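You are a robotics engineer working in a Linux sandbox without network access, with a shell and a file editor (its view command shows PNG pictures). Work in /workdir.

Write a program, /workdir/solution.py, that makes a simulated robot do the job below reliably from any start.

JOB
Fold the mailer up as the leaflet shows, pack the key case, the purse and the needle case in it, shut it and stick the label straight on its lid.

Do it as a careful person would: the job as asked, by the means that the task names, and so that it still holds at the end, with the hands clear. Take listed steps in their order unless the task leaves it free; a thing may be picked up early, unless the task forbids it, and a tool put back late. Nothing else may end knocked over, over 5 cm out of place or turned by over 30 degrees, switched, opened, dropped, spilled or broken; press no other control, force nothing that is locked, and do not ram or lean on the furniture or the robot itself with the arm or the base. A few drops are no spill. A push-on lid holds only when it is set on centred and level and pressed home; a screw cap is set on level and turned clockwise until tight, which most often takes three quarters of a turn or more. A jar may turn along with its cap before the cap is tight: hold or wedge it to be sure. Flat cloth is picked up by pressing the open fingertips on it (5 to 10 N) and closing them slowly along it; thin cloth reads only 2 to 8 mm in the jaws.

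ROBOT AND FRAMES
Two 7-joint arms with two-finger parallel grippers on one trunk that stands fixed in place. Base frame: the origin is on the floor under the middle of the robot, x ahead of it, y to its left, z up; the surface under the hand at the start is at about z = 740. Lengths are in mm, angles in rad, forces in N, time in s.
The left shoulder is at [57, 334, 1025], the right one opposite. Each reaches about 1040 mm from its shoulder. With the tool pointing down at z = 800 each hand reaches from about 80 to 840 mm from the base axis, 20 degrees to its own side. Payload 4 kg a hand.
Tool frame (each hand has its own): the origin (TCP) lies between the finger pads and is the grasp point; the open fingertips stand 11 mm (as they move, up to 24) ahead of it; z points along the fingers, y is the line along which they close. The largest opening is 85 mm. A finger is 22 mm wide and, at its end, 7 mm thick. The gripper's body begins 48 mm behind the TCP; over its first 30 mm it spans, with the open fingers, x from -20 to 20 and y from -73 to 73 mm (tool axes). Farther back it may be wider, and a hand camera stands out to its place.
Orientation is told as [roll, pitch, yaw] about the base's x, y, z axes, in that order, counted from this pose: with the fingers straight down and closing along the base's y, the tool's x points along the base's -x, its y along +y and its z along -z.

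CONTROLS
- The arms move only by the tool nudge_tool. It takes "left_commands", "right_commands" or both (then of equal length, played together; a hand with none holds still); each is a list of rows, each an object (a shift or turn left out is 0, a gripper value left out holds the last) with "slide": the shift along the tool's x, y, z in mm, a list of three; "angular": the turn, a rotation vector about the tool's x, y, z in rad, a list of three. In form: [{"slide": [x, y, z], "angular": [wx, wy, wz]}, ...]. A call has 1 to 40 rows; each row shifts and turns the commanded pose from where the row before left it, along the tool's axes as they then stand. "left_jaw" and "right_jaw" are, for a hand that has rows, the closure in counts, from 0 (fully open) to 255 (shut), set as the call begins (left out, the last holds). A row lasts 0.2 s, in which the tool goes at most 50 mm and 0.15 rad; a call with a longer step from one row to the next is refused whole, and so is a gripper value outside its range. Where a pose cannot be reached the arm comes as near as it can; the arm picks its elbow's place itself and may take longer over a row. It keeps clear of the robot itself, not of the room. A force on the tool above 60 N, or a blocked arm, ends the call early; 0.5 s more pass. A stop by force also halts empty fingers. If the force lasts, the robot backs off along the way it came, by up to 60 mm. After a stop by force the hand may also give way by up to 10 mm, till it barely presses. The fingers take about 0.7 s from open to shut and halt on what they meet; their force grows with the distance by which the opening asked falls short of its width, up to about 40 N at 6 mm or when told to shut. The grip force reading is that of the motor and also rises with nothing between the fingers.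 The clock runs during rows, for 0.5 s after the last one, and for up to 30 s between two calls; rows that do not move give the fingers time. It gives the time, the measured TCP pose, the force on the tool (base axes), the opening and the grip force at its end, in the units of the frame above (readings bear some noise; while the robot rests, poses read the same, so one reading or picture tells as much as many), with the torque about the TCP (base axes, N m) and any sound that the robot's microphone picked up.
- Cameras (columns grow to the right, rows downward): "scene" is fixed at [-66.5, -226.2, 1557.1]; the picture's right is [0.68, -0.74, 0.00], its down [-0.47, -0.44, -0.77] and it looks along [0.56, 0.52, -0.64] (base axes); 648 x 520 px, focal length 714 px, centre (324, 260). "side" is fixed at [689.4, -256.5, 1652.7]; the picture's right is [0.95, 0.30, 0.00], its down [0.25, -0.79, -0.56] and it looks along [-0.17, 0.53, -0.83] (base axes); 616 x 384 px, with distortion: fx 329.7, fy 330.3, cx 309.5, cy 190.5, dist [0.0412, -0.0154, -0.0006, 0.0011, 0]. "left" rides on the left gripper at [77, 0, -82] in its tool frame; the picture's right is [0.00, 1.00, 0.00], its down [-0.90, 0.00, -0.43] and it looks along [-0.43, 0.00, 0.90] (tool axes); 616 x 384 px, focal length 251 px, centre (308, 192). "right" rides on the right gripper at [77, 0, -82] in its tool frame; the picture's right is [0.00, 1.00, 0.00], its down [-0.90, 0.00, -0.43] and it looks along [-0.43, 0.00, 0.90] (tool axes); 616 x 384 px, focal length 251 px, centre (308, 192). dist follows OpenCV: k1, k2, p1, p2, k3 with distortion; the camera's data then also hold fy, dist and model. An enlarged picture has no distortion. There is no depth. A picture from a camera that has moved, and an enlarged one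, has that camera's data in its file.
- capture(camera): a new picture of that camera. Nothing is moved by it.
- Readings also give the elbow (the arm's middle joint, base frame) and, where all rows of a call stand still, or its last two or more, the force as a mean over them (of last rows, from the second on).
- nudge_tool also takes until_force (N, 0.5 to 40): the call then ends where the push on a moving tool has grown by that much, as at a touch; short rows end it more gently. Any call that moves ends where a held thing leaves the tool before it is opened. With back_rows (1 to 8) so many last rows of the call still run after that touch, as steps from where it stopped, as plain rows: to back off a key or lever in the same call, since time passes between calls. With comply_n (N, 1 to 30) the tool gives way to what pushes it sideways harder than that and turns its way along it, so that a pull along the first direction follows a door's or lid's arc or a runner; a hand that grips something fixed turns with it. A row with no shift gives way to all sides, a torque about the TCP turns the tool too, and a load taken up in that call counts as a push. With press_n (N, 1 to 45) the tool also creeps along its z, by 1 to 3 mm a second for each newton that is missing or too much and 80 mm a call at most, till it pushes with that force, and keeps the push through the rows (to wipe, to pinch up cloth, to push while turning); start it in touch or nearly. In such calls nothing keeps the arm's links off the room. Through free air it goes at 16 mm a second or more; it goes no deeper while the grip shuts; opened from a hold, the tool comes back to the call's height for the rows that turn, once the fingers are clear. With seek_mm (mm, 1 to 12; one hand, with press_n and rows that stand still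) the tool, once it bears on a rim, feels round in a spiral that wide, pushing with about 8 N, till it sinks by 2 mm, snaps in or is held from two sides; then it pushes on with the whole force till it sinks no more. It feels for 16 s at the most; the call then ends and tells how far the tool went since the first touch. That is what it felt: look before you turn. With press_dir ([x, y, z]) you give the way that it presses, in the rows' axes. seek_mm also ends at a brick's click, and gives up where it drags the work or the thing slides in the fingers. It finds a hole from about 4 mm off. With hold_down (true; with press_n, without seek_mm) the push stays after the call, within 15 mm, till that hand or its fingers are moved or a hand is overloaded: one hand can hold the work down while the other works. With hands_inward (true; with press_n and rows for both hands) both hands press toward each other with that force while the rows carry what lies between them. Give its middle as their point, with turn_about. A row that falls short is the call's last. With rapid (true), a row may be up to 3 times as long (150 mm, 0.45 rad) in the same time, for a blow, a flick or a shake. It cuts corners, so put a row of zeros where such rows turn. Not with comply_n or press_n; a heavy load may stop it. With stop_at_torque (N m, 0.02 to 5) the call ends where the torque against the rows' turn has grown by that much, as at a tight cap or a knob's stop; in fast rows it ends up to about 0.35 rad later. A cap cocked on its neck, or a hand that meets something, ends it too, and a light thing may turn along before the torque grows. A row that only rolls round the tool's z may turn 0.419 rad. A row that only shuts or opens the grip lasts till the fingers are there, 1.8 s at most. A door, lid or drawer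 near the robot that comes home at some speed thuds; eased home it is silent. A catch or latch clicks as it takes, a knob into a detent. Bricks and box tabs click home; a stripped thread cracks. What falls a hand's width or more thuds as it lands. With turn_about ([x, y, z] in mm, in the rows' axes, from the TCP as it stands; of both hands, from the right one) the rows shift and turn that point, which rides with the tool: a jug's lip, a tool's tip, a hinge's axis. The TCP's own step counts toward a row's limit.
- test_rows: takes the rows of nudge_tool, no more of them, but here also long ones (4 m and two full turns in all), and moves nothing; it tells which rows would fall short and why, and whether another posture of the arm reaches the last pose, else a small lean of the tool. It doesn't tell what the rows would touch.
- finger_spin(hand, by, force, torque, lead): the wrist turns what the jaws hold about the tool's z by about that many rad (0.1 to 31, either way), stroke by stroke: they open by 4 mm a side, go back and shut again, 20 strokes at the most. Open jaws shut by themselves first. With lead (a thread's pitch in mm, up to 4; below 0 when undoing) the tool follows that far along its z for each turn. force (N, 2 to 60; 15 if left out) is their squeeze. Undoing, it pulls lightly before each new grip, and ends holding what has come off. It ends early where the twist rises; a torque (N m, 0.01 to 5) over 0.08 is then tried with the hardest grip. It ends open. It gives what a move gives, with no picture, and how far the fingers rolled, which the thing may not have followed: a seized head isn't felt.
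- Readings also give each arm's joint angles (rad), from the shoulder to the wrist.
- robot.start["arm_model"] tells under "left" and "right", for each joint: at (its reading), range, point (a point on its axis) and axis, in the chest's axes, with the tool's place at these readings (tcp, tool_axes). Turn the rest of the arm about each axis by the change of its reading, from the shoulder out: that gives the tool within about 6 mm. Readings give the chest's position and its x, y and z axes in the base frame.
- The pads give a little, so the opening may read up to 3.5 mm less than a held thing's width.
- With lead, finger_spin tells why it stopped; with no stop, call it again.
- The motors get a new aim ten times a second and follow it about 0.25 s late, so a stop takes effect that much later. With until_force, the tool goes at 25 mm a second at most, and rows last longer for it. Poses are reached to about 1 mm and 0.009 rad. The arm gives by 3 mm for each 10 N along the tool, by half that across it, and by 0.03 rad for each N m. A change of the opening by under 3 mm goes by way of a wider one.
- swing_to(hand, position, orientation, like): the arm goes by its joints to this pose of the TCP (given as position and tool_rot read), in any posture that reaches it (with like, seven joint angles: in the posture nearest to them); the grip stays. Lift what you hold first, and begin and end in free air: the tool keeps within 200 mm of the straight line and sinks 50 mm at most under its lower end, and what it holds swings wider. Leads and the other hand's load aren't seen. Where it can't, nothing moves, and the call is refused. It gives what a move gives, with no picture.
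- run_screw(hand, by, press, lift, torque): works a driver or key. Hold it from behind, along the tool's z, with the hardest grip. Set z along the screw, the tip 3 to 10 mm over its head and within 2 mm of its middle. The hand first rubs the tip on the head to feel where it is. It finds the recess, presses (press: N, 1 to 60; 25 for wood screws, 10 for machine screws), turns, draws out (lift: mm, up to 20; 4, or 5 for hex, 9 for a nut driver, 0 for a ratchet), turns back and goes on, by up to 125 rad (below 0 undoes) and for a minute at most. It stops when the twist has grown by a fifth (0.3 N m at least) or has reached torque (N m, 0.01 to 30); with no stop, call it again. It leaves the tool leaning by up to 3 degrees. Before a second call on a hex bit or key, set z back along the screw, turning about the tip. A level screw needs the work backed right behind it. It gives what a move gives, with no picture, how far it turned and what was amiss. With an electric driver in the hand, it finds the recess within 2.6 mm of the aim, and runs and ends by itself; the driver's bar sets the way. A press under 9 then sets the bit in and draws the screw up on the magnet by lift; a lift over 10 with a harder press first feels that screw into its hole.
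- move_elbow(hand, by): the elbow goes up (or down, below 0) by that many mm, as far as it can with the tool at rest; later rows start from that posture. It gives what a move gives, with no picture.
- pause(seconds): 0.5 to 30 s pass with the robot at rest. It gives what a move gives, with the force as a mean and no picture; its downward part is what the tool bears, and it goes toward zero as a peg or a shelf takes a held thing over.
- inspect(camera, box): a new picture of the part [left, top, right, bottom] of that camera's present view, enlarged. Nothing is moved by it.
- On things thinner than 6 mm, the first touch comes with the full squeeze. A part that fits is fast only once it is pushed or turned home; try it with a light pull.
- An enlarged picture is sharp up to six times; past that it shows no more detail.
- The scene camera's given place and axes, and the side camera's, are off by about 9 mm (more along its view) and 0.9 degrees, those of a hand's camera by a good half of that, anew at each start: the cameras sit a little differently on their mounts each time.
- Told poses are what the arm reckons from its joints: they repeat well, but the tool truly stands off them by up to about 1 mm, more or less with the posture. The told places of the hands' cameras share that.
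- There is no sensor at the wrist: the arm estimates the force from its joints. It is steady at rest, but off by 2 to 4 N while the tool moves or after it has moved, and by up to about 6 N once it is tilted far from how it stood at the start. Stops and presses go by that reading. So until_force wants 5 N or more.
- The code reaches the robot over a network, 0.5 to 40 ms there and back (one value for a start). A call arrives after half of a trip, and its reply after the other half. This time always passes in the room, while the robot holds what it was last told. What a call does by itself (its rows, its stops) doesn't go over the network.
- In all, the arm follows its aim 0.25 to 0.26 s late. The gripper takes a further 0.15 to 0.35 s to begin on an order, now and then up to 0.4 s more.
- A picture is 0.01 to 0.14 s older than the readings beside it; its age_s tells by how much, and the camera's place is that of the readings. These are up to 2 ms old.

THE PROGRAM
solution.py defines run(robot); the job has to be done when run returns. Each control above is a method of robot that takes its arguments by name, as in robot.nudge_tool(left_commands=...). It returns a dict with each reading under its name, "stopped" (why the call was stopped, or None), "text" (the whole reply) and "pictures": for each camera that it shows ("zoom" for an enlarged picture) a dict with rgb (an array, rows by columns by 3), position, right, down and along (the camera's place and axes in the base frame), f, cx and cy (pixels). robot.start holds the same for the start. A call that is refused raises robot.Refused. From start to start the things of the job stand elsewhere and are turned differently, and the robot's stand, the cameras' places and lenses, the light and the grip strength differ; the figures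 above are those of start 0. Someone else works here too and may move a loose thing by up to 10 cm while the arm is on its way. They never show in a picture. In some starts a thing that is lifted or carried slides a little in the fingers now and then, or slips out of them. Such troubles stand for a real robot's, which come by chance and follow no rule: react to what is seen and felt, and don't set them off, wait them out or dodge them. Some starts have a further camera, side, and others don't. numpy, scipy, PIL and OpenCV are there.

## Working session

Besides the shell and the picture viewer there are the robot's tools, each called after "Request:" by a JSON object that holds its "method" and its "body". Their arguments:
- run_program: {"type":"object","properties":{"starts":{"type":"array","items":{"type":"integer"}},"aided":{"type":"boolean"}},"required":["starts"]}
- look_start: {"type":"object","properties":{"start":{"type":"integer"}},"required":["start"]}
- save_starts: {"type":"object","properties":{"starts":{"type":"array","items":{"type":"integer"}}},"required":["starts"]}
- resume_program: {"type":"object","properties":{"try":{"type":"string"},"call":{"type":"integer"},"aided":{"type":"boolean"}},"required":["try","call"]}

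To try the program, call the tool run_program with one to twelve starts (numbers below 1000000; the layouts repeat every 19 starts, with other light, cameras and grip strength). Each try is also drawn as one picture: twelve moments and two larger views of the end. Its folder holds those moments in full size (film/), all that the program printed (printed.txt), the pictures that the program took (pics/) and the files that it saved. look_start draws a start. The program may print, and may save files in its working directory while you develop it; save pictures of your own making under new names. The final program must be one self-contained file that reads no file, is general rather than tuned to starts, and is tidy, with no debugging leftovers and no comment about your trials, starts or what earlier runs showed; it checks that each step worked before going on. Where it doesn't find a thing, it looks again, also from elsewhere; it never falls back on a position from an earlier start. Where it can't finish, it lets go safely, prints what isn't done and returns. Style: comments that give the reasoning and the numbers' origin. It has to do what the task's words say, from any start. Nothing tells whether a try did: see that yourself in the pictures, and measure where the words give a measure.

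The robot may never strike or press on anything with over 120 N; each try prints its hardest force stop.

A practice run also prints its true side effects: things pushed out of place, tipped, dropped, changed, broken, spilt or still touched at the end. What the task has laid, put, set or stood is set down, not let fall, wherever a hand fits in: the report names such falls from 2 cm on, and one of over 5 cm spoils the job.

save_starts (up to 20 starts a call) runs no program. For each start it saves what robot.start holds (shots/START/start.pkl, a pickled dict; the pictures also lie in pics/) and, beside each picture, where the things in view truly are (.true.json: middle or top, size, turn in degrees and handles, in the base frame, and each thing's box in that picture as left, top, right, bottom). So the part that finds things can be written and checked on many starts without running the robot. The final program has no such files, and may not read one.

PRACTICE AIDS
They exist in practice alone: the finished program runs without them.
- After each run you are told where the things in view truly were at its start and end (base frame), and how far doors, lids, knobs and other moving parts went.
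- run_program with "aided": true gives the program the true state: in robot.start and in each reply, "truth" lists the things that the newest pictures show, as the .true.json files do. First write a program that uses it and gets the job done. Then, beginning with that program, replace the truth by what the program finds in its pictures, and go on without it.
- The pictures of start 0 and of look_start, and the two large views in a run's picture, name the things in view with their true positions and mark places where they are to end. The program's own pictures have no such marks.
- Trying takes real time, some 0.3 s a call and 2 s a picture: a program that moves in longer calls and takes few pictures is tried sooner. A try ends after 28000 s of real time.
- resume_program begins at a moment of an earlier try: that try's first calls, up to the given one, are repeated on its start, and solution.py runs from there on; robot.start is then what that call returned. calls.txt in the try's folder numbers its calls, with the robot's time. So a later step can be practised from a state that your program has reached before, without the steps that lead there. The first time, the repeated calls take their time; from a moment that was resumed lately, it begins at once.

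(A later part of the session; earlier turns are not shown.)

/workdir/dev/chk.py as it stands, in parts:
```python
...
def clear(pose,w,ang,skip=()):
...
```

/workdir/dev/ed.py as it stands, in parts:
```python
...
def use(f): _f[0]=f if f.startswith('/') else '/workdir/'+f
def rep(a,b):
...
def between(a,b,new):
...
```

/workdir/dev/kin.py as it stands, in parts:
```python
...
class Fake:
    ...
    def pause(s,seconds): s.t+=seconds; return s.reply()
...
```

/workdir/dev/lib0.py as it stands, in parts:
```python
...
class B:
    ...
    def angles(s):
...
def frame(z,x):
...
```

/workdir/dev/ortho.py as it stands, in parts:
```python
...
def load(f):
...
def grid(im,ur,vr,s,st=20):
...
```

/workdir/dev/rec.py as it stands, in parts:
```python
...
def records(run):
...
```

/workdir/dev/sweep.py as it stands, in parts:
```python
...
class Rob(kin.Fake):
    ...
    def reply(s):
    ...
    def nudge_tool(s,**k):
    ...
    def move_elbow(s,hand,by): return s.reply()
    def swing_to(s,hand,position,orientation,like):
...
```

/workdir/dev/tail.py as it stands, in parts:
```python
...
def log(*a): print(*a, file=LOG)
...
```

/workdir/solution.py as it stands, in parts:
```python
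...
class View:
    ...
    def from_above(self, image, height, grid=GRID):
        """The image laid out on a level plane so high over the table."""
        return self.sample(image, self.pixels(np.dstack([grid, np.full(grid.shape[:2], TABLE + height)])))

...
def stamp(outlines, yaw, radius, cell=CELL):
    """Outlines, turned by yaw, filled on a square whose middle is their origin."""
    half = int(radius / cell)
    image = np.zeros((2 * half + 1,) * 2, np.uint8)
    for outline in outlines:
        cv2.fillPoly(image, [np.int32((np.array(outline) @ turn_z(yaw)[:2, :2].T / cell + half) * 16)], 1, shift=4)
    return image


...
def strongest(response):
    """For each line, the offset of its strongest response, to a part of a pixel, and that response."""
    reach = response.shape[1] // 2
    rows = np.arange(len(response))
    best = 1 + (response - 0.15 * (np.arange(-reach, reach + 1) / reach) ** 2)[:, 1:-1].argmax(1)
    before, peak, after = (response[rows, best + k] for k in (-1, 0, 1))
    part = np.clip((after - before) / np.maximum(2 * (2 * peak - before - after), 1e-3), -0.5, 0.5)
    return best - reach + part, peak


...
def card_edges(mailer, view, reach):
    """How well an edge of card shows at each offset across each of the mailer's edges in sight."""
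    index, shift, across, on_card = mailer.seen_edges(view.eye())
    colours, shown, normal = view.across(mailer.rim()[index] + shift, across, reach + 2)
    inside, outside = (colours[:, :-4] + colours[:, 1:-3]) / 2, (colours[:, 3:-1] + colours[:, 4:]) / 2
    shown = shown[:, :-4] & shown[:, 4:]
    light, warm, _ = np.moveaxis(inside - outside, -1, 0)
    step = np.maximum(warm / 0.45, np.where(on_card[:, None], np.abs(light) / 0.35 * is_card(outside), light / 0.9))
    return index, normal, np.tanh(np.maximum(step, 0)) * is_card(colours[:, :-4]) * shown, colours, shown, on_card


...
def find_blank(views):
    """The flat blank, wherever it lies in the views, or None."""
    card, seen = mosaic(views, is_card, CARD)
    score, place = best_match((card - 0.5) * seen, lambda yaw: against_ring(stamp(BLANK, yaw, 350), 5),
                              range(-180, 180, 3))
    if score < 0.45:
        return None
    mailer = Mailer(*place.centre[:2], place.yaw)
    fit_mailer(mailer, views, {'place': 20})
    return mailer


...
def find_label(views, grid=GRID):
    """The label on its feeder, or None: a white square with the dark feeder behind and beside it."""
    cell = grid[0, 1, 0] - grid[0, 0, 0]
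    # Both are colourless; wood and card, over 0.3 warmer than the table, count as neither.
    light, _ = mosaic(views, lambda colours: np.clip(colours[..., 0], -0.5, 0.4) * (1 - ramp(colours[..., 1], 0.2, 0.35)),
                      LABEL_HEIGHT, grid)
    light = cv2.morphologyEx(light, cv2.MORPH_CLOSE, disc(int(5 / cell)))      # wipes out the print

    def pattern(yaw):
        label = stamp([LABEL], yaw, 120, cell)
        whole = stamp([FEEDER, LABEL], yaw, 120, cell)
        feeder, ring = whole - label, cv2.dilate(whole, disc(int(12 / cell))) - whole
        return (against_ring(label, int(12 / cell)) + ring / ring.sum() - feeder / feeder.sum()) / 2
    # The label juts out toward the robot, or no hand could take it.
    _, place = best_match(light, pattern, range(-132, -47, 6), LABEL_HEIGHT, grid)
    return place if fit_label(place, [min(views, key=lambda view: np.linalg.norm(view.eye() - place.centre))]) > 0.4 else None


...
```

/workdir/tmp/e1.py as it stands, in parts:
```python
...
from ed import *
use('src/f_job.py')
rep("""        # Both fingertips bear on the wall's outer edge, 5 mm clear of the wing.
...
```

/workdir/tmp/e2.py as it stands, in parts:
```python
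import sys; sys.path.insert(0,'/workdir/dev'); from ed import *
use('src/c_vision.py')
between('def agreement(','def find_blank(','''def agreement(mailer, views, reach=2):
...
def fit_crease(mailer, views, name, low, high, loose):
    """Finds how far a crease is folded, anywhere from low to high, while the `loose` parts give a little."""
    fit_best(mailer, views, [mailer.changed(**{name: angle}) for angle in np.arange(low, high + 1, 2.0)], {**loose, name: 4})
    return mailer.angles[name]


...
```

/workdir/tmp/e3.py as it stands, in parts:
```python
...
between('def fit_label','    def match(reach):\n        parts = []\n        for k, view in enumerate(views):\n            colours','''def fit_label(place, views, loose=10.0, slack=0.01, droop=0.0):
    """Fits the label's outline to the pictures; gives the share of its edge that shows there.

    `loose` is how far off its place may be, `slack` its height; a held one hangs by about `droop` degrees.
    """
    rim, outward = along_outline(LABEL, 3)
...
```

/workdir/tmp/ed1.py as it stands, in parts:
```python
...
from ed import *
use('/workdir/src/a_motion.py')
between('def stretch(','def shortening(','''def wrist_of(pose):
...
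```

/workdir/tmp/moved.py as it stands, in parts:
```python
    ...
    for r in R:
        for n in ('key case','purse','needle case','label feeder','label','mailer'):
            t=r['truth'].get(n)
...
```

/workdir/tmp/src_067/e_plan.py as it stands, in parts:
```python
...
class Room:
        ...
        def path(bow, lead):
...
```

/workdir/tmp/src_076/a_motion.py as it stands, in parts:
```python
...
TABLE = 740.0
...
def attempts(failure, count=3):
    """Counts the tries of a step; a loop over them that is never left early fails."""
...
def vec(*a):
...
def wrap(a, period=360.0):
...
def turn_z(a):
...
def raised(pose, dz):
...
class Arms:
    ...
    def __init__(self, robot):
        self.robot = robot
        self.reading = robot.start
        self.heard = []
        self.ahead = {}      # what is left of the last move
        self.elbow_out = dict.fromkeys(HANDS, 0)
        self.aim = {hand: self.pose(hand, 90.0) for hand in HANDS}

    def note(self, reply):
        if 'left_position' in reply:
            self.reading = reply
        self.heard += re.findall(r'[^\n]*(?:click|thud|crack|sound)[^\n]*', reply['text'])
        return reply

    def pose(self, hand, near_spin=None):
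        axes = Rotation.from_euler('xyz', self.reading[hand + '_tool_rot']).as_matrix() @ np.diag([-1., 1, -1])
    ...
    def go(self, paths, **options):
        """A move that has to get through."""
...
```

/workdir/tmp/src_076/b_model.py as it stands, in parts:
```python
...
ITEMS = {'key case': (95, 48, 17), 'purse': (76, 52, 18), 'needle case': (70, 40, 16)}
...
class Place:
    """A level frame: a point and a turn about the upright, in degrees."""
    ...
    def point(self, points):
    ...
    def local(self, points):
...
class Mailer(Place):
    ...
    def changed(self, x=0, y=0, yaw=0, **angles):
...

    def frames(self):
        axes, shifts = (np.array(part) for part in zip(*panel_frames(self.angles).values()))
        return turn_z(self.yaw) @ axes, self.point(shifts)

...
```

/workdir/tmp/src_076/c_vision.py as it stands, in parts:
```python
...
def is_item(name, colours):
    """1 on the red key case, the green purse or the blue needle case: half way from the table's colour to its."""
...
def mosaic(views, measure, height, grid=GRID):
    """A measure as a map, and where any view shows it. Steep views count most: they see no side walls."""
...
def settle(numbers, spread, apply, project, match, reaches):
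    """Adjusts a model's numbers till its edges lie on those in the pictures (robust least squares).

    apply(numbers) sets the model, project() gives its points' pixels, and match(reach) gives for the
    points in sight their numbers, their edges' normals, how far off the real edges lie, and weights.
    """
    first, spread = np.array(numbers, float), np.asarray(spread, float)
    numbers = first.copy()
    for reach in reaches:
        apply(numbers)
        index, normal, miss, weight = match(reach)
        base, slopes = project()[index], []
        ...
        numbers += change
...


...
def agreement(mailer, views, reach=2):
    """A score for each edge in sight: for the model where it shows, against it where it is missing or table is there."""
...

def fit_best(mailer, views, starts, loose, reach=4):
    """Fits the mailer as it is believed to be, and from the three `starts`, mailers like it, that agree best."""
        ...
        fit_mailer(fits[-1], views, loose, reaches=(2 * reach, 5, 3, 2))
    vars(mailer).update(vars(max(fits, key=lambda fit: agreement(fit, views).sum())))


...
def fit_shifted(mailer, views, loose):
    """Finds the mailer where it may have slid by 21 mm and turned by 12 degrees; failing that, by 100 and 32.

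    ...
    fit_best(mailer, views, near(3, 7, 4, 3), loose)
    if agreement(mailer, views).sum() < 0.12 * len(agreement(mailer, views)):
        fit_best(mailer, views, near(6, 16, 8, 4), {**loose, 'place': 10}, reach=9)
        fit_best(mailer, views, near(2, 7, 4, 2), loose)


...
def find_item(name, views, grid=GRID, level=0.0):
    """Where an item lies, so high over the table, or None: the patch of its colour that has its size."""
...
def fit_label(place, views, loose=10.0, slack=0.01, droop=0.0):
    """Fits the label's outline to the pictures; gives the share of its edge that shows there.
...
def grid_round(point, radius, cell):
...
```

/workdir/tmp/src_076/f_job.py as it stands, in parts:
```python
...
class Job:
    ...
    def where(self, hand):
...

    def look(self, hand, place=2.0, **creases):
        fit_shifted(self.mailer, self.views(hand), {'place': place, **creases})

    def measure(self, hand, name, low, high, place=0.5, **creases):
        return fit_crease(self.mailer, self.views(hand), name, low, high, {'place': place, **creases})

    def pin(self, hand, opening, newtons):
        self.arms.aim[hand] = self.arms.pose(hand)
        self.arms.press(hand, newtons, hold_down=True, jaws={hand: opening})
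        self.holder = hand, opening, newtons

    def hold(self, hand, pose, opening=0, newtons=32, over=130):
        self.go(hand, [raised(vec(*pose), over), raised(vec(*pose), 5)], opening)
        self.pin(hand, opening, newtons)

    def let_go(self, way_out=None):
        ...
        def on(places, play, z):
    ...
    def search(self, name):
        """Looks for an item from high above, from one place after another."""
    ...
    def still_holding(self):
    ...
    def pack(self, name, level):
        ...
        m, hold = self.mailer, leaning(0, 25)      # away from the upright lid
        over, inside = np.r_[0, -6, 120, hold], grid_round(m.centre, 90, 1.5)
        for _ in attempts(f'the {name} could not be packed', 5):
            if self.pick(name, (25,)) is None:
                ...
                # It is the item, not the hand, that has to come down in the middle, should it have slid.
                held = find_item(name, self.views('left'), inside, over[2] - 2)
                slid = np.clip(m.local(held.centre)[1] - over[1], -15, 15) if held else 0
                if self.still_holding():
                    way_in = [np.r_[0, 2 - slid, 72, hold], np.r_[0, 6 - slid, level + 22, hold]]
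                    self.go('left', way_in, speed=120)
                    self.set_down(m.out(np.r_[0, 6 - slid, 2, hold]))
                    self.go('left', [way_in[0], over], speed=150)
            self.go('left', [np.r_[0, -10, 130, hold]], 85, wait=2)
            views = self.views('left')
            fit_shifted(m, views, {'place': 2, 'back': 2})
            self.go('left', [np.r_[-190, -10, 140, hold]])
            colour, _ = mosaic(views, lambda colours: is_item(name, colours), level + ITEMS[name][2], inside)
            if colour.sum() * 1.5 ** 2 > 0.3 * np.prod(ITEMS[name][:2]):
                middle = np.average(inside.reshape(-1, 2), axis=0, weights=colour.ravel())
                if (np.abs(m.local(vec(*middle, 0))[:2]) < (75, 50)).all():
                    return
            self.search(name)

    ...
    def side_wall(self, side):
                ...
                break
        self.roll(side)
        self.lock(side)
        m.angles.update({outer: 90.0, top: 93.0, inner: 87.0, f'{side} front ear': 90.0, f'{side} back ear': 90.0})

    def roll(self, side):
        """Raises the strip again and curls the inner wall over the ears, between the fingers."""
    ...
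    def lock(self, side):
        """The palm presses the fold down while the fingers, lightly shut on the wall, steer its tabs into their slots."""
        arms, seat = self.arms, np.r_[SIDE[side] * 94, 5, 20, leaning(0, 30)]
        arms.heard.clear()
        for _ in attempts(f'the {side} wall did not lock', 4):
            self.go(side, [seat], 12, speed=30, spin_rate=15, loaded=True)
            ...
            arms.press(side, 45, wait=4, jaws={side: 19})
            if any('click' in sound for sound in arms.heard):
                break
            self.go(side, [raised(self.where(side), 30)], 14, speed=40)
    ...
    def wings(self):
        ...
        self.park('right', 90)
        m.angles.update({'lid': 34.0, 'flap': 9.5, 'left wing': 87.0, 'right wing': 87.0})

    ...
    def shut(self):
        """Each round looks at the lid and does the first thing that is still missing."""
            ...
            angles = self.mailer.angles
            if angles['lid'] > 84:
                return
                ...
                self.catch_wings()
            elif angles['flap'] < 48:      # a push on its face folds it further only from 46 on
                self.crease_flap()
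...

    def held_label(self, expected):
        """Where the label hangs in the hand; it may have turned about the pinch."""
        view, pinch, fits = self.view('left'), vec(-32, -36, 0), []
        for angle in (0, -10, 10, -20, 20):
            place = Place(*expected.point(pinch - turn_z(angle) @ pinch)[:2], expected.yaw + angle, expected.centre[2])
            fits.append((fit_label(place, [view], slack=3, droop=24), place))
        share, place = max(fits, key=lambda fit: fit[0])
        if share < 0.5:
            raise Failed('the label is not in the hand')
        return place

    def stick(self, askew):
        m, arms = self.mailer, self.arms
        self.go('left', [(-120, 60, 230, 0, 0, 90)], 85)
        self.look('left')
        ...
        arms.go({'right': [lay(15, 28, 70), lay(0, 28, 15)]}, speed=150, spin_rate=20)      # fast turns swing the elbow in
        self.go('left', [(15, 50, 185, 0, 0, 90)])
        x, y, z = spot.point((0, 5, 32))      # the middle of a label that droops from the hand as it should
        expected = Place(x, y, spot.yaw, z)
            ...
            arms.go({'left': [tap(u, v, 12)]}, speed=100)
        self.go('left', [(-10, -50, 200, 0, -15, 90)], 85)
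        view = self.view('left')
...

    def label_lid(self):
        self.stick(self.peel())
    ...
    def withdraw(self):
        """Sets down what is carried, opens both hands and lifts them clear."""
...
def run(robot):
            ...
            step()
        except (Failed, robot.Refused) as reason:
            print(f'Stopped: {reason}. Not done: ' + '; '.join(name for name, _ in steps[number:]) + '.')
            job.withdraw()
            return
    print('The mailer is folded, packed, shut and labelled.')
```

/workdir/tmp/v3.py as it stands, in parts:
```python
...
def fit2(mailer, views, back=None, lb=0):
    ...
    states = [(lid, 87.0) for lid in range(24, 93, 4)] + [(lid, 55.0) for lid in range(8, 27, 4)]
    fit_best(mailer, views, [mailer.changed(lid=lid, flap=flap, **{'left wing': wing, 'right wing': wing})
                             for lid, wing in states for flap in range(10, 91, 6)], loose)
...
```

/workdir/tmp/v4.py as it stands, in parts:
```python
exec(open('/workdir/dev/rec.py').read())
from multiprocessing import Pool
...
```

```bash
cd /workdir && python dev/tr.py runs/071_start67 540 552 lr j | cut -c1-250; python - <<'E'
import pickle
R=pickle.load(open('/workdir/runs/071_start67/records.pkl','rb'))
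for r in R[-5:]: print(r['n'],r['hand'],r['truth'].get('mailer',{}).get('centre'),r['truth'].get('mailer',{}).get('yaw'),r['truth'].get('label feeder',{}).get('centre'))
E
```

```text
#540 t961.4 pause {'seconds': 0.5} | l p[ 655.7  169.5 1063.8] r[ 12.  -12.  -91.4] F[ 1.3 -1.6  0.2] T[0.24, 0.07, 0.08] w84.8 q[0.3, 0.57, 0.26, 1.07, -0.34, 1.3, -1.62] | r p[623.7  24.1 912.2] r[  34.3   20.6 -104.3] F[ -1.    0.6 -21.6] T[0.26, 
#542 t964.0 nudge {'left_jaw': 1} | l p[ 662.   253.3 1032.3] r[   9.4   -0.2 -132.4] F[ 1.9  0.5 -0.8] T[0.18, 0.17, 0.04] w84.8 q[0.13, 0.64, 0.13, 1.0, -0.19, 1.38, -0.84] | r p[623.6  24.3 912.2] r[  34.3   20.6 -104.3] F[ -1.1   0.8 -20.9] T[0.2
#543 t965.9 nudge {'left_jaw': 1} | l p[670.1 351.2 994.1] r[  0.2   0.1 177.9] F[ 2.  -1.3  2.5] T[0.38, 0.28, 0.07] w84.8 q[-0.04, 0.78, -0.0, 0.86, 0.0, 1.51, 0.07] | r p[623.6  24.3 912.2] r[  34.3   20.6 -104.3] F[ -0.6   0.2 -20.2] T[0.26, 0.33
#544 t967.0 pause {'seconds': 0.5} | l p[670.  350.7 994.6] r[  0.1   0.1 178.1] F[ 2.6 -1.2  2.1] T[0.36, 0.4, -0.01] w84.8 q[-0.04, 0.78, -0.0, 0.86, 0.0, 1.51, 0.07] | r p[623.6  24.3 912.2] r[  34.3   20.6 -104.3] F[ -0.5   0.7 -20.2] T[0.26, 0.2
#546 t971.8 nudge {} | l p[670.3 350.7 994.3] r[  0.1   0.1 178.1] F[ 3.  -0.1  2.3] T[0.1, 0.35, 0.0] w84.8 q[-0.04, 0.78, -0.0, 0.85, 0.0, 1.51, 0.07] | r p[579.4 155.5 903.8] r[ 58.5  14.5 -78.4] F[  0.5   2.1 -20.3] T[-0.06, 0.89, -0.28] w3.5 q[0
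#547 t975.1 nudge {} | l p[669.8 350.6 994.6] r[  0.1   0.1 178.1] F[2.1 0.  2.1] T[0.0, 0.32, 0.07] w84.8 q[-0.04, 0.78, -0.0, 0.85, 0.0, 1.51, 0.07] | r p[559.3 240.7 860. ] r[ 89.6  -1.4 -66.7] F[-0.1  3.1  1.1] T[-0.27, 0.29, -0.33] w0.3 q[0.72, 
#548 t976.4 nudge {} | l p[654.9 222.2 949.1] r[ -0.1   0.  178.1] F[2.  1.5 1. ] T[-0.15, 0.19, 0.02] w84.8 q[0.18, 0.78, -0.0, 1.0, 0.0, 1.36, -0.15] | r p[559.3 239.7 859.5] r[ 88.6  -1.  -66.8] F[-0.8  2.2  0.5] T[-0.21, 0.19, -0.3] w0.3 q[0.72, 
#549 t977.5 pause {'seconds': 0.5} | l p[654.3 221.5 950.5] r[  0.1   0.1 178.1] F[3.3 0.7 0.6] T[-0.07, 0.37, 0.05] w84.8 q[0.18, 0.78, -0.01, 1.0, 0.0, 1.36, -0.15] | r p[559.3 239.7 859.5] r[ 88.6  -1.  -66.8] F[-1.   2.4  0.7] T[-0.23, 0.22, -0.3
#551 t978.6 nudge {} | l p[654.3 221.5 950.4] r[  0.1   0.1 178.1] F[3.  1.  0.9] T[-0.16, 0.38, -0.01] w84.8 q[0.18, 0.78, -0.01, 1.0, 0.0, 1.36, -0.15] | r p[559.2 241.7 856.8] r[ 87.3   0.2 -70.4] F[-0.2  2.9  2.7] T[-0.31, 0.44, -0.27] w0.3 q[0.7
#552 t984.0 nudge {} | l p[654.2 221.5 950.5] r[  0.1   0.1 178.1] F[2.4 0.2 1. ] T[0.13, 0.34, -0.04] w84.8 q[0.18, 0.78, -0.01, 1.0, 0.0, 1.36, -0.15] | r p[557.4 243.4 836.1] r[ 60.8  12.3 -72.8] F[-0.1  1.7  5.4] T[-0.37, 0.1, -0.06] w0.3 q[0.57,
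533 left [605.0, 235.0, 741.0] -92.0 [704.0, -43.0, 777.0]
541 left [605.0, 235.0, 741.0] -92.0 [632.0, 3.0, 813.0]
545 left [605.0, 235.0, 741.0] -92.0 [633.0, 3.0, 813.0]
550 left [589.0, 382.0, 741.0] -88.0 [585.0, 220.0, 777.0]
585 left [589.0, 382.0, 741.0] -88.0 [585.0, 220.0, 777.0]
```

```bash
cd /workdir && grep -h "heard" runs/06[89]_*/log.txt runs/07*/log.txt | sed 's/.*#[0-9]* //' | sort | uniq -c; grep -B3 -A3 "heard: click$" runs/06[89]_*/log.txt runs/07*/log.txt | cut -c1-170 | head -60
```

```text
     96 heard: click, click
      2 heard: thud
```

```bash
cd /workdir && cat > tmp/e77.py <<'E'
import sys; sys.path.insert(0,'/workdir/dev')
from ed import *
use('src/a_motion.py')
rep("        self.heard = []\n","        self.clicks = 0\n")
rep("        self.heard += re.findall(r'[^\\n]*(?:click|thud|crack|sound)[^\\n]*', reply['text'])\n",
    "        self.clicks += ' '.join(re.findall(r'heard:.*', reply['text'])).count('click')\n")
use('src/b_model.py')
rep("    def frames(self):\n","    def become(self, other):\n        vars(self).update(vars(other))\n\n    def frames(self):\n")
use('src/c_vision.py')
rep("vars(mailer).update(vars(max(fits, key=lambda fit: agreement(fit, views).sum())))","mailer.become(max(fits, key=lambda fit: agreement(fit, views).sum()))")
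rep("def fit_best(","def quality(mailer, views):\n    scores = agreement(mailer, views)\n    return scores.mean() if len(scores) else -1.0\n\n\ndef fit_best(")
rep("    if agreement(mailer, views).sum() < 0.12 * len(agreement(mailer, views)):\n","    if quality(mailer, views) < 0.12:\n")
use('src/f_job.py')
between("    def look(self, hand, place","    def measure(",'''    def look(self, hand, place=2.0, **creases):
        eye = 'left' if hand == 'both' else hand
        here = self.where(eye)
        for attempt in attempts('the mailer was lost from sight'):
            if attempt:
                self.go(eye, [raised(here, 50 * attempt)])
            views, fit = self.views(hand), self.mailer.changed()
            fit_shifted(fit, views, {'place': place, **creases})
            if quality(fit, views) > -0.15:
                break
        if attempt:
            self.go(eye, [here])
        self.mailer.become(fit)

''')
rep('''                held = find_item(name, self.views('left'), inside, over[2] - 2)
                slid = np.clip(m.local(held.centre)[1] - over[1], -15, 15) if held else 0
                if self.still_holding():
                    way_in = [np.r_[0, 2 - slid, 72, hold], np.r_[0, 6 - slid, level + 22, hold]]
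                    self.go('left', way_in, speed=120)
''','''                views = self.views('left')
                held = find_item(name, views, grid_round(m.centre, 90, 1.5), over[2] - 2)
                slid = np.clip(m.local(held.centre)[1] - over[1], -15, 15) if held else 0
                fit_shifted(m, views, {'place': 2, 'back': 2})
                if self.still_holding():
                    way_in = [np.r_[0, 2 - slid, 72, hold], np.r_[0, 6 - slid, level + 22, hold]]
                    self.go('left', [over] + way_in, speed=120)
''')
rep("        over, inside = np.r_[0, -6, 120, hold], grid_round(m.centre, 90, 1.5)\n","        over = np.r_[0, -6, 120, hold]\n")
rep("            colour, _ = mosaic(views, lambda colours: is_item(name, colours), level + ITEMS[name][2], inside)\n",
    "            inside = grid_round(m.centre, 90, 1.5)\n            colour, _ = mosaic(views, lambda colours: is_item(name, colours), level + ITEMS[name][2], inside)\n")
rep("        arms.heard.clear()\n","")
rep("        self.roll(side)\n        self.lock(side)\n","        self.arms.clicks = 0\n        self.roll(side)\n        self.lock(side)\n")
rep("            if any('click' in sound for sound in arms.heard):\n","            if arms.clicks >= 2:\n")
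rep("m.angles.update({'lid': 34.0, 'flap': 9.5,","m.angles.update({'back': 87.0, 'lid': 34.0, 'flap': 9.5,")
rep("if angles['lid'] > 84:","if angles['lid'] > 83:")
rep("elif angles['flap'] < 48: ","elif angles['flap'] < 46: ")
between("    def held_label(","    def stick(",'''    def held_label(self, expected):
        """Where the label hangs in the hand; it may have turned about the pinch."""
        pinch = vec(-32, -36, 0)
        for attempt in attempts('the label is not in the hand'):
            self.go('left', [(15 - 30 * attempt, 50, 185 + 25 * attempt, 0, 0, 90)])
            view, fits = self.view('left'), []
            for angle in (0, -10, 10, -20, 20):
                place = Place(*expected.point(pinch - turn_z(angle) @ pinch)[:2], expected.yaw + angle, expected.centre[2])
                fits.append((fit_label(place, [view], slack=3, droop=24), place))
            share, place = max(fits, key=lambda fit: fit[0])
            if share > 0.5:
                return place

''')
rep("        self.go('left', [(15, 50, 185, 0, 0, 90)])\n        x, y, z =","        x, y, z =")
between("        self.go('left', [(-10, -50, 200, 0, -15, 90)], 85)","    def label_lid(",'''        self.check_label(spot)

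    def check_label(self, spot):
        m = self.mailer
        for attempt in attempts('the label does not lie straight on the lid'):
            self.go('left', [(-10 - 30 * attempt, -50, 200 + 30 * attempt, 0, -15, 90)], 85)
            views, label = self.views('left'), Place(*spot.centre[:2], spot.yaw, TABLE + 71)
            fit_shifted(m, views, {'place': 2})
            if (fit_label(label, views, slack=1) > 0.6 and quality(m, views) > 0 and abs(wrap(label.yaw - m.yaw)) < 5
                    and (np.abs(m.local(label.centre)[:2]) < (41, 14)).all()):
                return

''')
rep('''        except (Failed, robot.Refused) as reason:
''','''        except Exception as reason:
''')
rep("            job.withdraw()\n","            with contextlib.suppress(Failed, robot.Refused):\n                job.withdraw()\n")
E
python tmp/e77.py && dev/build.sh final && rm -rf tmp/src_077 && cp -r src tmp/src_077 && python - <<'E'
import pickle
T=pickle.load(open('/workdir/runs/076_start92/trace.pkl','rb'))
for t in T:
    if 'click' in t[2]['text']: print(repr(t[2]['text'][-300:])); print(t[2].keys()); break
import collections; print(collections.Counter(t[1] for t in T))
print(collections.Counter(l.split()[-1] for l in open('/workdir/runs/076_start92/calls.txt')))
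E
cat runs/076_start92/pics/001_left.json 2>/dev/null | head -c 600; ls runs/076_start92/pics | sed -n 9,14p; ls shots/16
```

```text
1946 solution.py
"_joint angles: [1.178, 1.105, 0.014, 1.042, 0.632, 0.974, -1.707]\nright_elbow: [209.1, 15.0, 1213.1]\nright joints allow a turn about the tool's z of: [2.094, -5.061]\nchest position: [-1.3, -1.1, 1024.9]\nchest axes: [[1.0, 0.0, 0.0015], [0.0, 1.0, 0.0011], [-0.0015, -0.0011, 1.0]]\nheard: click, click"
dict_keys(['stopped', 'text', 't', 'left_position', 'left_tool_rot', 'left_contact_force', 'left_mean force', 'left_still pressing with', 'left_wrist_torque', 'left_grip_width', 'left_grasp_force', 'left_joint angles', 'left_elbow', 'right_position', 'right_tool_rot', 'right_contact_force', 'right_mean force', 'right_wrist_torque', 'right_grip_width', 'right_grasp_force', 'right_joint angles', 'right_elbow', "right joints allow a turn about the tool's z of", 'chest position', 'chest axes', 'heard'])
Counter({'nudge_tool': 413, 'pause': 71, 'move_elbow': 42, 'swing_to': 1})
Counter({'nudge_tool': 413, 'pause': 71, 'capture': 62, 'move_elbow': 42, 'test_rows': 5, 'swing_to': 1})
003_left.json
003_left.png
005_right.json
005_right.png
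013_left.json
013_left.png
pics
start.pkl
```

Request:
{"method": "save_starts", "body": {"starts": [90,92,94]}}

```text
shots/90: start.pkl, pics/000_scene.true.json, pics/000_right.true.json, pics/000_left.true.json, pics/000_side.true.json
shots/92: start.pkl, pics/000_scene.true.json, pics/000_right.true.json, pics/000_left.true.json, pics/000_side.true.json
shots/94: start.pkl, pics/000_scene.true.json, pics/000_right.true.json, pics/000_left.true.json, pics/000_side.true.json
```

```bash
cd /workdir && cat > dev/same.py <<'E'
"same.py SRCDIR OUT RUN...: plays recorded replies to the program and saves the calls that it makes"
import sys,glob,pickle,json,time,traceback,numpy as np,cv2
cv2.setNumThreads(1)
class Refused(Exception): pass
class Tape:
    Refused=Refused
    def __init__(s,run):
        s.start=pickle.load(open('/workdir/shots/%s/start.pkl'%run.split('start')[1],'rb'))
        s.T={t[0]:t[2] for t in pickle.load(open(run+'/trace.pkl','rb'))}
        s.names=[l.split()[-1] for l in open(run+'/calls.txt')]
        s.pics=iter([f[:-4] for f in sorted(glob.glob(run+'/pics/*.png')) if not f.split('/')[-1].startswith('000')]); s.n=0; s.calls=[]; s.last=s.start; s.off=0
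    def __getattr__(s,name):
        def call(**k):
            s.calls.append((name,k))
            ahead=s.names[s.n:s.n+(4 if name in('capture','pause') else 2)]
            if name not in ahead:
                s.off+=1
                if name=='capture' or s.off>30: raise SystemExit('tape lost at %d'%s.n)
                return {**s.last,'text':'','stopped':None}
            s.off+=ahead.index(name); s.n+=ahead.index(name)+1
            if name=='test_rows': return {'text':'ok'}
            if name=='capture':
                f=next(s.pics); c=json.load(open(f+'.json')); c['rgb']=np.ascontiguousarray(cv2.imread(f+'.png')[:,:,::-1]); return {'text':'','pictures':{k['camera']:c}}
            s.last=s.T[s.n]; return s.last
        return call
G={}; exec(''.join(open(f).read() for f in sorted(glob.glob(sys.argv[1]+'/*.py'))),G)
out={}
for run in sys.argv[3:]:
    r=Tape(run); t=time.time()
    try: G['run'](r)
    except SystemExit as e: print(e)
    print(run,len(r.calls),'of',len(r.names),'off',r.off,'%.0f s'%(time.time()-t)); out[run]=r.calls
pickle.dump(out,open(sys.argv[2],'wb'))
E
cat > dev/cmp.py <<'E'
import sys,pickle,numpy as np
A,B=(pickle.load(open(f,'rb')) for f in sys.argv[1:3])
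def flat(o):
    if isinstance(o,dict): return [x for k in sorted(o) for x in [hash(k)%997]+flat(o[k])]
    if isinstance(o,(list,tuple)): return [x for v in o for x in flat(v)]
    return [hash(o)%997] if isinstance(o,str) else [float(o)]
for run in A:
    bad=[]
    for i,(a,b) in enumerate(zip(A[run],B[run])):
        x,y=np.array(flat(a)),np.array(flat(b))
        if x.shape!=y.shape: bad.append((i+1,'shape'))
        elif np.abs(x-y).max()>1e-4: bad.append((i+1,round(np.abs(x-y).max(),4)))
    print(run,len(A[run]),len(B[run]),'differ:',len(bad),bad[:14])
E
python - <<'E'
import pickle
T=pickle.load(open('/workdir/runs/076_start92/trace.pkl','rb'))
print([repr(t[2]['heard']) for t in T if 'heard' in t[2]])
E
```

```text
["'click, click'", "'click, click'"]
```

```bash
cd /workdir && python - <<'E'
import sys; sys.path.insert(0,'/workdir/dev')
from ed import *
use('src/a_motion.py')
rep("' '.join(re.findall(r'heard:.*', reply['text'])).count('click')","reply.get('heard', '').count('click')")
E
rm -rf tmp/src_077 && cp -r src tmp/src_077 && (python dev/same.py tmp/src_076 tmp/c076.pkl runs/076_start92 runs/076_start94 runs/076_start90 > tmp/o1.txt 2>&1 &  python dev/same.py tmp/src_077 tmp/c077.pkl runs/076_start92 runs/076_start94 runs/076_start90 > tmp/o2.txt 2>&1; wait); cat tmp/o1.txt tmp/o2.txt; python dev/cmp.py tmp/c076.pkl tmp/c077.pkl
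```

```text
The mailer is folded, packed, shut and labelled.
runs/076_start92 594 of 594 off 0 72 s
tape lost at 413
runs/076_start94 412 of 591 off 9 36 s
The mailer is folded, packed, shut and labelled.
runs/076_start90 593 of 593 off 0 68 s
The mailer is folded, packed, shut and labelled.
runs/076_start92 594 of 594 off 0 78 s
tape lost at 413
runs/076_start94 412 of 591 off 9 41 s
The mailer is folded, packed, shut and labelled.
runs/076_start90 593 of 593 off 0 72 s
runs/076_start92 594 594 differ: 85 [(380, 'shape'), (383, np.float64(0.0762)), (387, np.float64(0.0991)), (388, np.float64(0.0131)), (389, np.float64(0.0065)), (397, np.float64(0.0068)), (401, 'shape'), (404, np.float64(0.2012)), (408, np.float64(0.0607)), (409, np.float64(0.002)), (410, 'shape'), (411, 'shape'), (419, np.float64(0.0008)), (420, np.float64(0.0009))]
runs/076_start94 412 412 differ: 23 [(337, 'shape'), (340, np.float64(0.1543)), (344, np.float64(0.0657)), (345, np.float64(0.0055)), (346, np.float64(0.0024)), (347, np.float64(0.0024)), (354, np.float64(0.0025)), (355, np.float64(0.0029)), (356, np.float64(0.0032)), (360, np.float64(0.0083)), (361, np.float64(0.0014)), (374, np.float64(0.0005)), (375, np.float64(0.0006)), (379, 'shape')]
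runs/076_start90 593 593 differ: 91 [(377, 'shape'), (380, np.float64(0.07)), (384, np.float64(0.1786)), (385, np.float64(0.6083)), (386, np.float64(0.3042)), (393, np.float64(0.2892)), (398, 'shape'), (401, np.float64(0.2347)), (405, np.float64(0.3402)), (406, np.float64(0.1136)), (407, 'shape'), (408, 'shape'), (416, np.float64(0.1645)), (417, np.float64(0.186))]
```

```bash
cd /workdir && cat > src/a_motion.py <<'E'
"""Folds a mailer from its flat blank, packs three things in it, shuts it and sticks a label on its lid.

The order is the leaflet's: front and back wall, ears, side walls, contents, wings, flap, lid, label.

* The blank is modelled as stiff panels joined by creases. Fitting that model to the pictures of the hand
  cameras gives its place and the angles of its creases; that is how it is found and how each fold is checked.
* Card springs back. A crease that is held for 8 s comes to rest at 0.65 of its fold beyond 12 degrees, and
  friction keeps it anywhere within 8 degrees of that. So every fold goes well past its goal and dwells there.
* The blank slides at a push of about 1 N, so one hand pins it to the table while the other one folds.

Lengths are in mm, angles in degrees and forces in N.
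"""
import contextlib
import itertools
import re

import cv2
import numpy as np
from scipy.spatial.transform import Rotation

HANDS = ('left', 'right')
SIDE = {'left': -1, 'right': 1}
OTHER = {'left': 'right', 'right': 'left'}

# From the robot's description and its arm model.
TABLE = 740.0
SHOULDER = {'left': np.array([60., 327, 1025]), 'right': np.array([60., -327, 1025])}
OPEN = 85       # the largest opening of the jaws
TIP = 24.0      # the shut fingertips stand this far ahead of the TCP
WRIST = 331.0   # and this far ahead of the wrist joint


class Failed(Exception):
    """A step that could not be done."""


def attempts(failure, count=3):
    """Numbers the attempts at a step. A loop over them that is never left early ends in that failure."""
    yield from range(count)
    raise Failed(failure)


# ------------------------------------------------------------------------------------------------ geometry

def sind(a):
    return np.sin(np.radians(a))


def cosd(a):
    return np.cos(np.radians(a))


def vec(*a):
    return np.array(a, float)


def unit(v):
    return np.asarray(v, float) / np.linalg.norm(v)


def dot(a, b):
    return (a * b).sum(-1)


def apart(a, b):
    """The level distance between two points or poses."""
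    return np.hypot(a[0] - b[0], a[1] - b[1])


def wrap(a, period=360.0):
    return (a + period / 2) % period - period / 2


def turn(rotvec):
    return cv2.Rodrigues(np.asarray(rotvec, float))[0]


def turn_z(a):
    return turn([0, 0, np.radians(a)])


def excess(value, limit, scale):
    """A cost that is 0 up to the limit, and 1 at `scale` beyond it."""
    return (np.maximum(0.0, value - limit) / scale) ** 2


# A pose is six numbers: where the shut fingertips are (x, y, z), how far the hand leans from upright toward x
# and toward y, and its spin: the bearing of the tool's x, which is the camera's side. The last three are a "hold".
# Poses are blended number by number, so the wrist always turns the way that is meant.

TOLD_AXES = np.diag([-1., 1, -1])   # the tool's axes where roll, pitch and yaw read 0


def axes_of(pose):
    return turn(np.radians([-pose[4], pose[3], 0])) @ turn_z(pose[5]) @ np.diag([1., -1, -1])


def tcp_of(pose):
    return pose[:3] - TIP * axes_of(pose)[:, 2]


def wrist_of(pose):
    return pose[:3] - WRIST * axes_of(pose)[:, 2]


def pose_from(tcp, axes, near_spin):
    up = -axes[:, 2]
    lean = up[:2] / max(np.hypot(*up[:2]), 1e-9) * np.degrees(np.arccos(np.clip(up[2], -1, 1)))
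    x = turn(np.radians([lean[1], -lean[0], 0])) @ axes[:, 0]
    spin = near_spin + wrap(np.degrees(np.arctan2(x[1], x[0])) - near_spin)
    return np.r_[tcp + TIP * axes[:, 2], lean, spin]


def leaning(sideways, forward, spin=90):
    """The hold of a hand that is tipped toward -y and then toward x, so that its jaws stay square to x."""
    axes = turn([0, np.radians(sideways), 0]) @ turn([np.radians(forward), 0, 0]) @ axes_of(vec(0, 0, 0, 0, 0, spin))
    return pose_from(np.zeros(3), axes, spin)[3:]


def shifted(pose, x, y, z):
    return pose + vec(x, y, z, 0, 0, 0)


def raised(pose, z):
    return shifted(pose, 0, 0, z)


def at_least(pose, z):
    return raised(pose, max(0, z - pose[2]))


def backed(pose, distance):
    """The pose drawn back along the fingers."""
    return shifted(pose, *-distance * axes_of(pose)[:, 2])


def swung(pose, pivot, degrees):
    """The pose turned about a point by a rotation vector."""
    rotation = turn(np.radians(degrees))
    return pose_from(pivot + rotation @ (tcp_of(pose) - pivot), rotation @ axes_of(pose), pose[5])


def stretch(hand, pose):
    """How far the wrist is from the shoulder."""
    return np.linalg.norm(wrist_of(pose) - SHOULDER[hand])


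MID_STRETCH = 487   # the links and the elbow's range allow 240 to 734


def stretch_cost(distance):
    return excess(np.abs(distance - MID_STRETCH), 232, 5)   # keeps 15 mm from either limit


def strain(hand, *poses):
    return sum(stretch_cost(stretch(hand, pose)) for pose in poses)


# Corners of the shut fingers' end in tool axes, counted from the tip: four of the pads, four of their backing.
TIP_CORNERS = np.array([[sx * x, sy * y, z] for x, y, z in ((11, 6.3, 0), (7, 12.5, -6.5))
                        for sx in (-1, 1) for sy in (-1, 1)])


def shortening(opening):
    """How much farther back the fingertips stand than when shut: they swing on an arc, 24 - 11 when wide open."""
    return 13 * (opening / OPEN) ** 2.2


def touching(point, normal, hold, pads_only=False):
    """The pose in which the shut fingers' foremost corner along `normal` lies at `point`.

    Corners that are within half a mm of the foremost share the contact, so the pose doesn't jump as a panel
    turns past a face of the fingers. Level across the normal, the fingers stay centred on the point.
    """
    normal = unit(normal)
    corners = (TIP_CORNERS[:4] if pads_only else TIP_CORNERS) @ axes_of(np.r_[0, 0, 0, hold]).T
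    depth = corners @ normal
    weight = np.exp((depth - depth.max()) / 0.5)
    offset = weight @ corners / weight.sum()
    offset += normal * (depth.max() - offset @ normal)
    across = np.cross(normal, [0, 0, 1])
    if np.linalg.norm(across) > 1e-3:
        offset -= unit(across) * (offset @ unit(across))
    else:
        offset[:2] = 0
    return np.r_[point - offset, hold]


def finger_at(point, opening, hold, toward):
    """The pose that has one open finger's tip at `point`: the one on the side `toward`."""
    axes = axes_of(np.r_[0, 0, 0, hold])
    side = np.sign(axes[:, 1] @ toward)
    return np.r_[point - axes @ vec(0, side * opening / 2, -shortening(opening)), hold]


def tips_above(pose, z):
    """The pose, raised if need be so that no corner of the shut fingertips is below z."""
    return at_least(pose, z - (TIP_CORNERS @ axes_of(pose).T)[:, 2].min())


class Place:
    """A level frame: a point and a turn about the upright."""

    def __init__(self, x, y, yaw, z=TABLE):
        self.centre, self.yaw = vec(x, y, z), float(yaw)

    def way(self, direction):
        return np.asarray(direction, float) @ turn_z(self.yaw).T

    def point(self, points):
        return self.centre + self.way(points)

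    def local(self, points):
        return (points - self.centre) @ turn_z(self.yaw)

    def out(self, pose):
        """A pose in this frame, given in the robot's."""
        pose = np.asarray(pose, float)
        return np.r_[self.point(pose[:3]), self.way([*pose[3:5], 0])[:2], pose[5] + self.yaw]

    def into(self, pose):
        """A pose in the robot's frame, given in this one."""
        return np.r_[self.local(pose[:3]), (vec(*pose[3:5], 0) @ turn_z(self.yaw))[:2], pose[5] - self.yaw]


# ------------------------------------------------------------------------------------------------ the arms

# A row of nudge_tool lasts 0.2 s and turns by 0.15 rad at most, a pure roll by 0.419; a call takes 40 rows.
ROW_SECONDS, TURN_RATE, ROLL_RATE, CALL_ROWS = 0.2, 42.0, 115.0, 40


def jaw_counts(opening):
    """The jaws read 85.3 mm at 0 counts and close by 0.336 a count. Told to shut, they squeeze with 40 N."""
    return int(np.clip(round((85.3 - opening) / 0.336), 0, 255)) if opening else 255


class Arms:
    """Both arms: turns lists of poses in the robot's frame into the rows of nudge_tool."""

    def __init__(self, robot):
        self.robot = robot
        self.reading = robot.start
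        self.aim = {hand: self.pose(hand, 90.0) for hand in HANDS}   # the commanded poses
        self.ahead = {}                                              # what is left of the last move
        self.elbow_out = dict.fromkeys(HANDS, 0)                     # degrees from upright, where that is wanted
        self.clicks = 0

    def note(self, reply):
        if 'left_position' in reply:
            self.reading = reply
        self.clicks += reply.get('heard', '').count('click')
        return reply

    def pose(self, hand, near_spin=None):
        axes = Rotation.from_euler('xyz', self.reading[hand + '_tool_rot']).as_matrix() @ TOLD_AXES
        tcp = vec(*self.reading[hand + '_position'])
        return pose_from(tcp, axes, self.aim[hand][5] if near_spin is None else near_spin)

    def force(self, hand):
        return vec(*self.reading[hand + '_contact_force'])

    def width(self, hand):
        return self.reading[hand + '_grip_width']

    def rows(self, paths, speed, spin_rate):
        """Rows for hands that pass their n-th poses together, and the number of the pose that each row heads for."""
        at = {hand: self.aim[hand] for hand in paths}
        rows, legs = {hand: [] for hand in paths}, []
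        for leg in range(max(map(len, paths.values()))):
            goal = {hand: path[min(leg, len(path) - 1)] for hand, path in paths.items()}
            seconds = 0.0
            for hand in paths:
                change = np.abs(goal[hand] - at[hand])
                rate = spin_rate or (ROLL_RATE if change[:5].max() < 1e-6 else TURN_RATE)
                seconds = max(seconds, np.linalg.norm(tcp_of(goal[hand]) - tcp_of(at[hand])) / speed,
                              (np.hypot(*change[3:5]) + change[5]) / rate)
            count = max(1, int(np.ceil(seconds / ROW_SECONDS - 1e-6)))
            for hand in paths:
                steps = np.linspace(at[hand], goal[hand], count + 1)
                for a, b in zip(steps, steps[1:]):
                    to_tool = axes_of(a).T
                    rows[hand].append({'slide': (to_tool @ (tcp_of(b) - tcp_of(a))).tolist(),
                                       'angular': Rotation.from_matrix(to_tool @ axes_of(b)).as_rotvec().tolist()})
            at, legs = goal, legs + [leg] * count
        return rows, legs

    def reaches(self, hand, path):
        """Whether the arm would get to the end of the path."""
        rows = self.rows({hand: path}, speed=400, spin_rate=100)[0][hand]
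        short = re.search(r'fall short: ([^(]*)', self.robot.test_rows(**{hand + '_commands': rows})['text'])
        return not short or str(len(rows)) not in re.findall(r'\d+', short[1])

    def play(self, paths, speed, spin_rate, wait, free, options):
        """Sends the rows of a move. Gives why they were stopped, or None, and the poses not yet passed.

        The elbow drifts by nearly half of what the hand turns, and furniture may stand beside it,
        so a move through free air is cut after each 50 degrees to set the elbow right.
        """
        rows, legs = self.rows(paths, speed, spin_rate)
        turned = np.cumsum([max(np.linalg.norm(row['angular']) for row in pair) for pair in zip(*rows.values())])
        pieces = int(np.degrees(turned[-1]) / 50) + 1 if free else 1
        cuts = sorted({*range(0, len(legs) + wait, CALL_ROWS), len(legs) + wait,
                       *np.searchsorted(turned, turned[-1] * np.arange(1, pieces) / pieces).tolist()})
        for first, last in zip(cuts, cuts[1:]):
            if free and first:
                for hand in paths:
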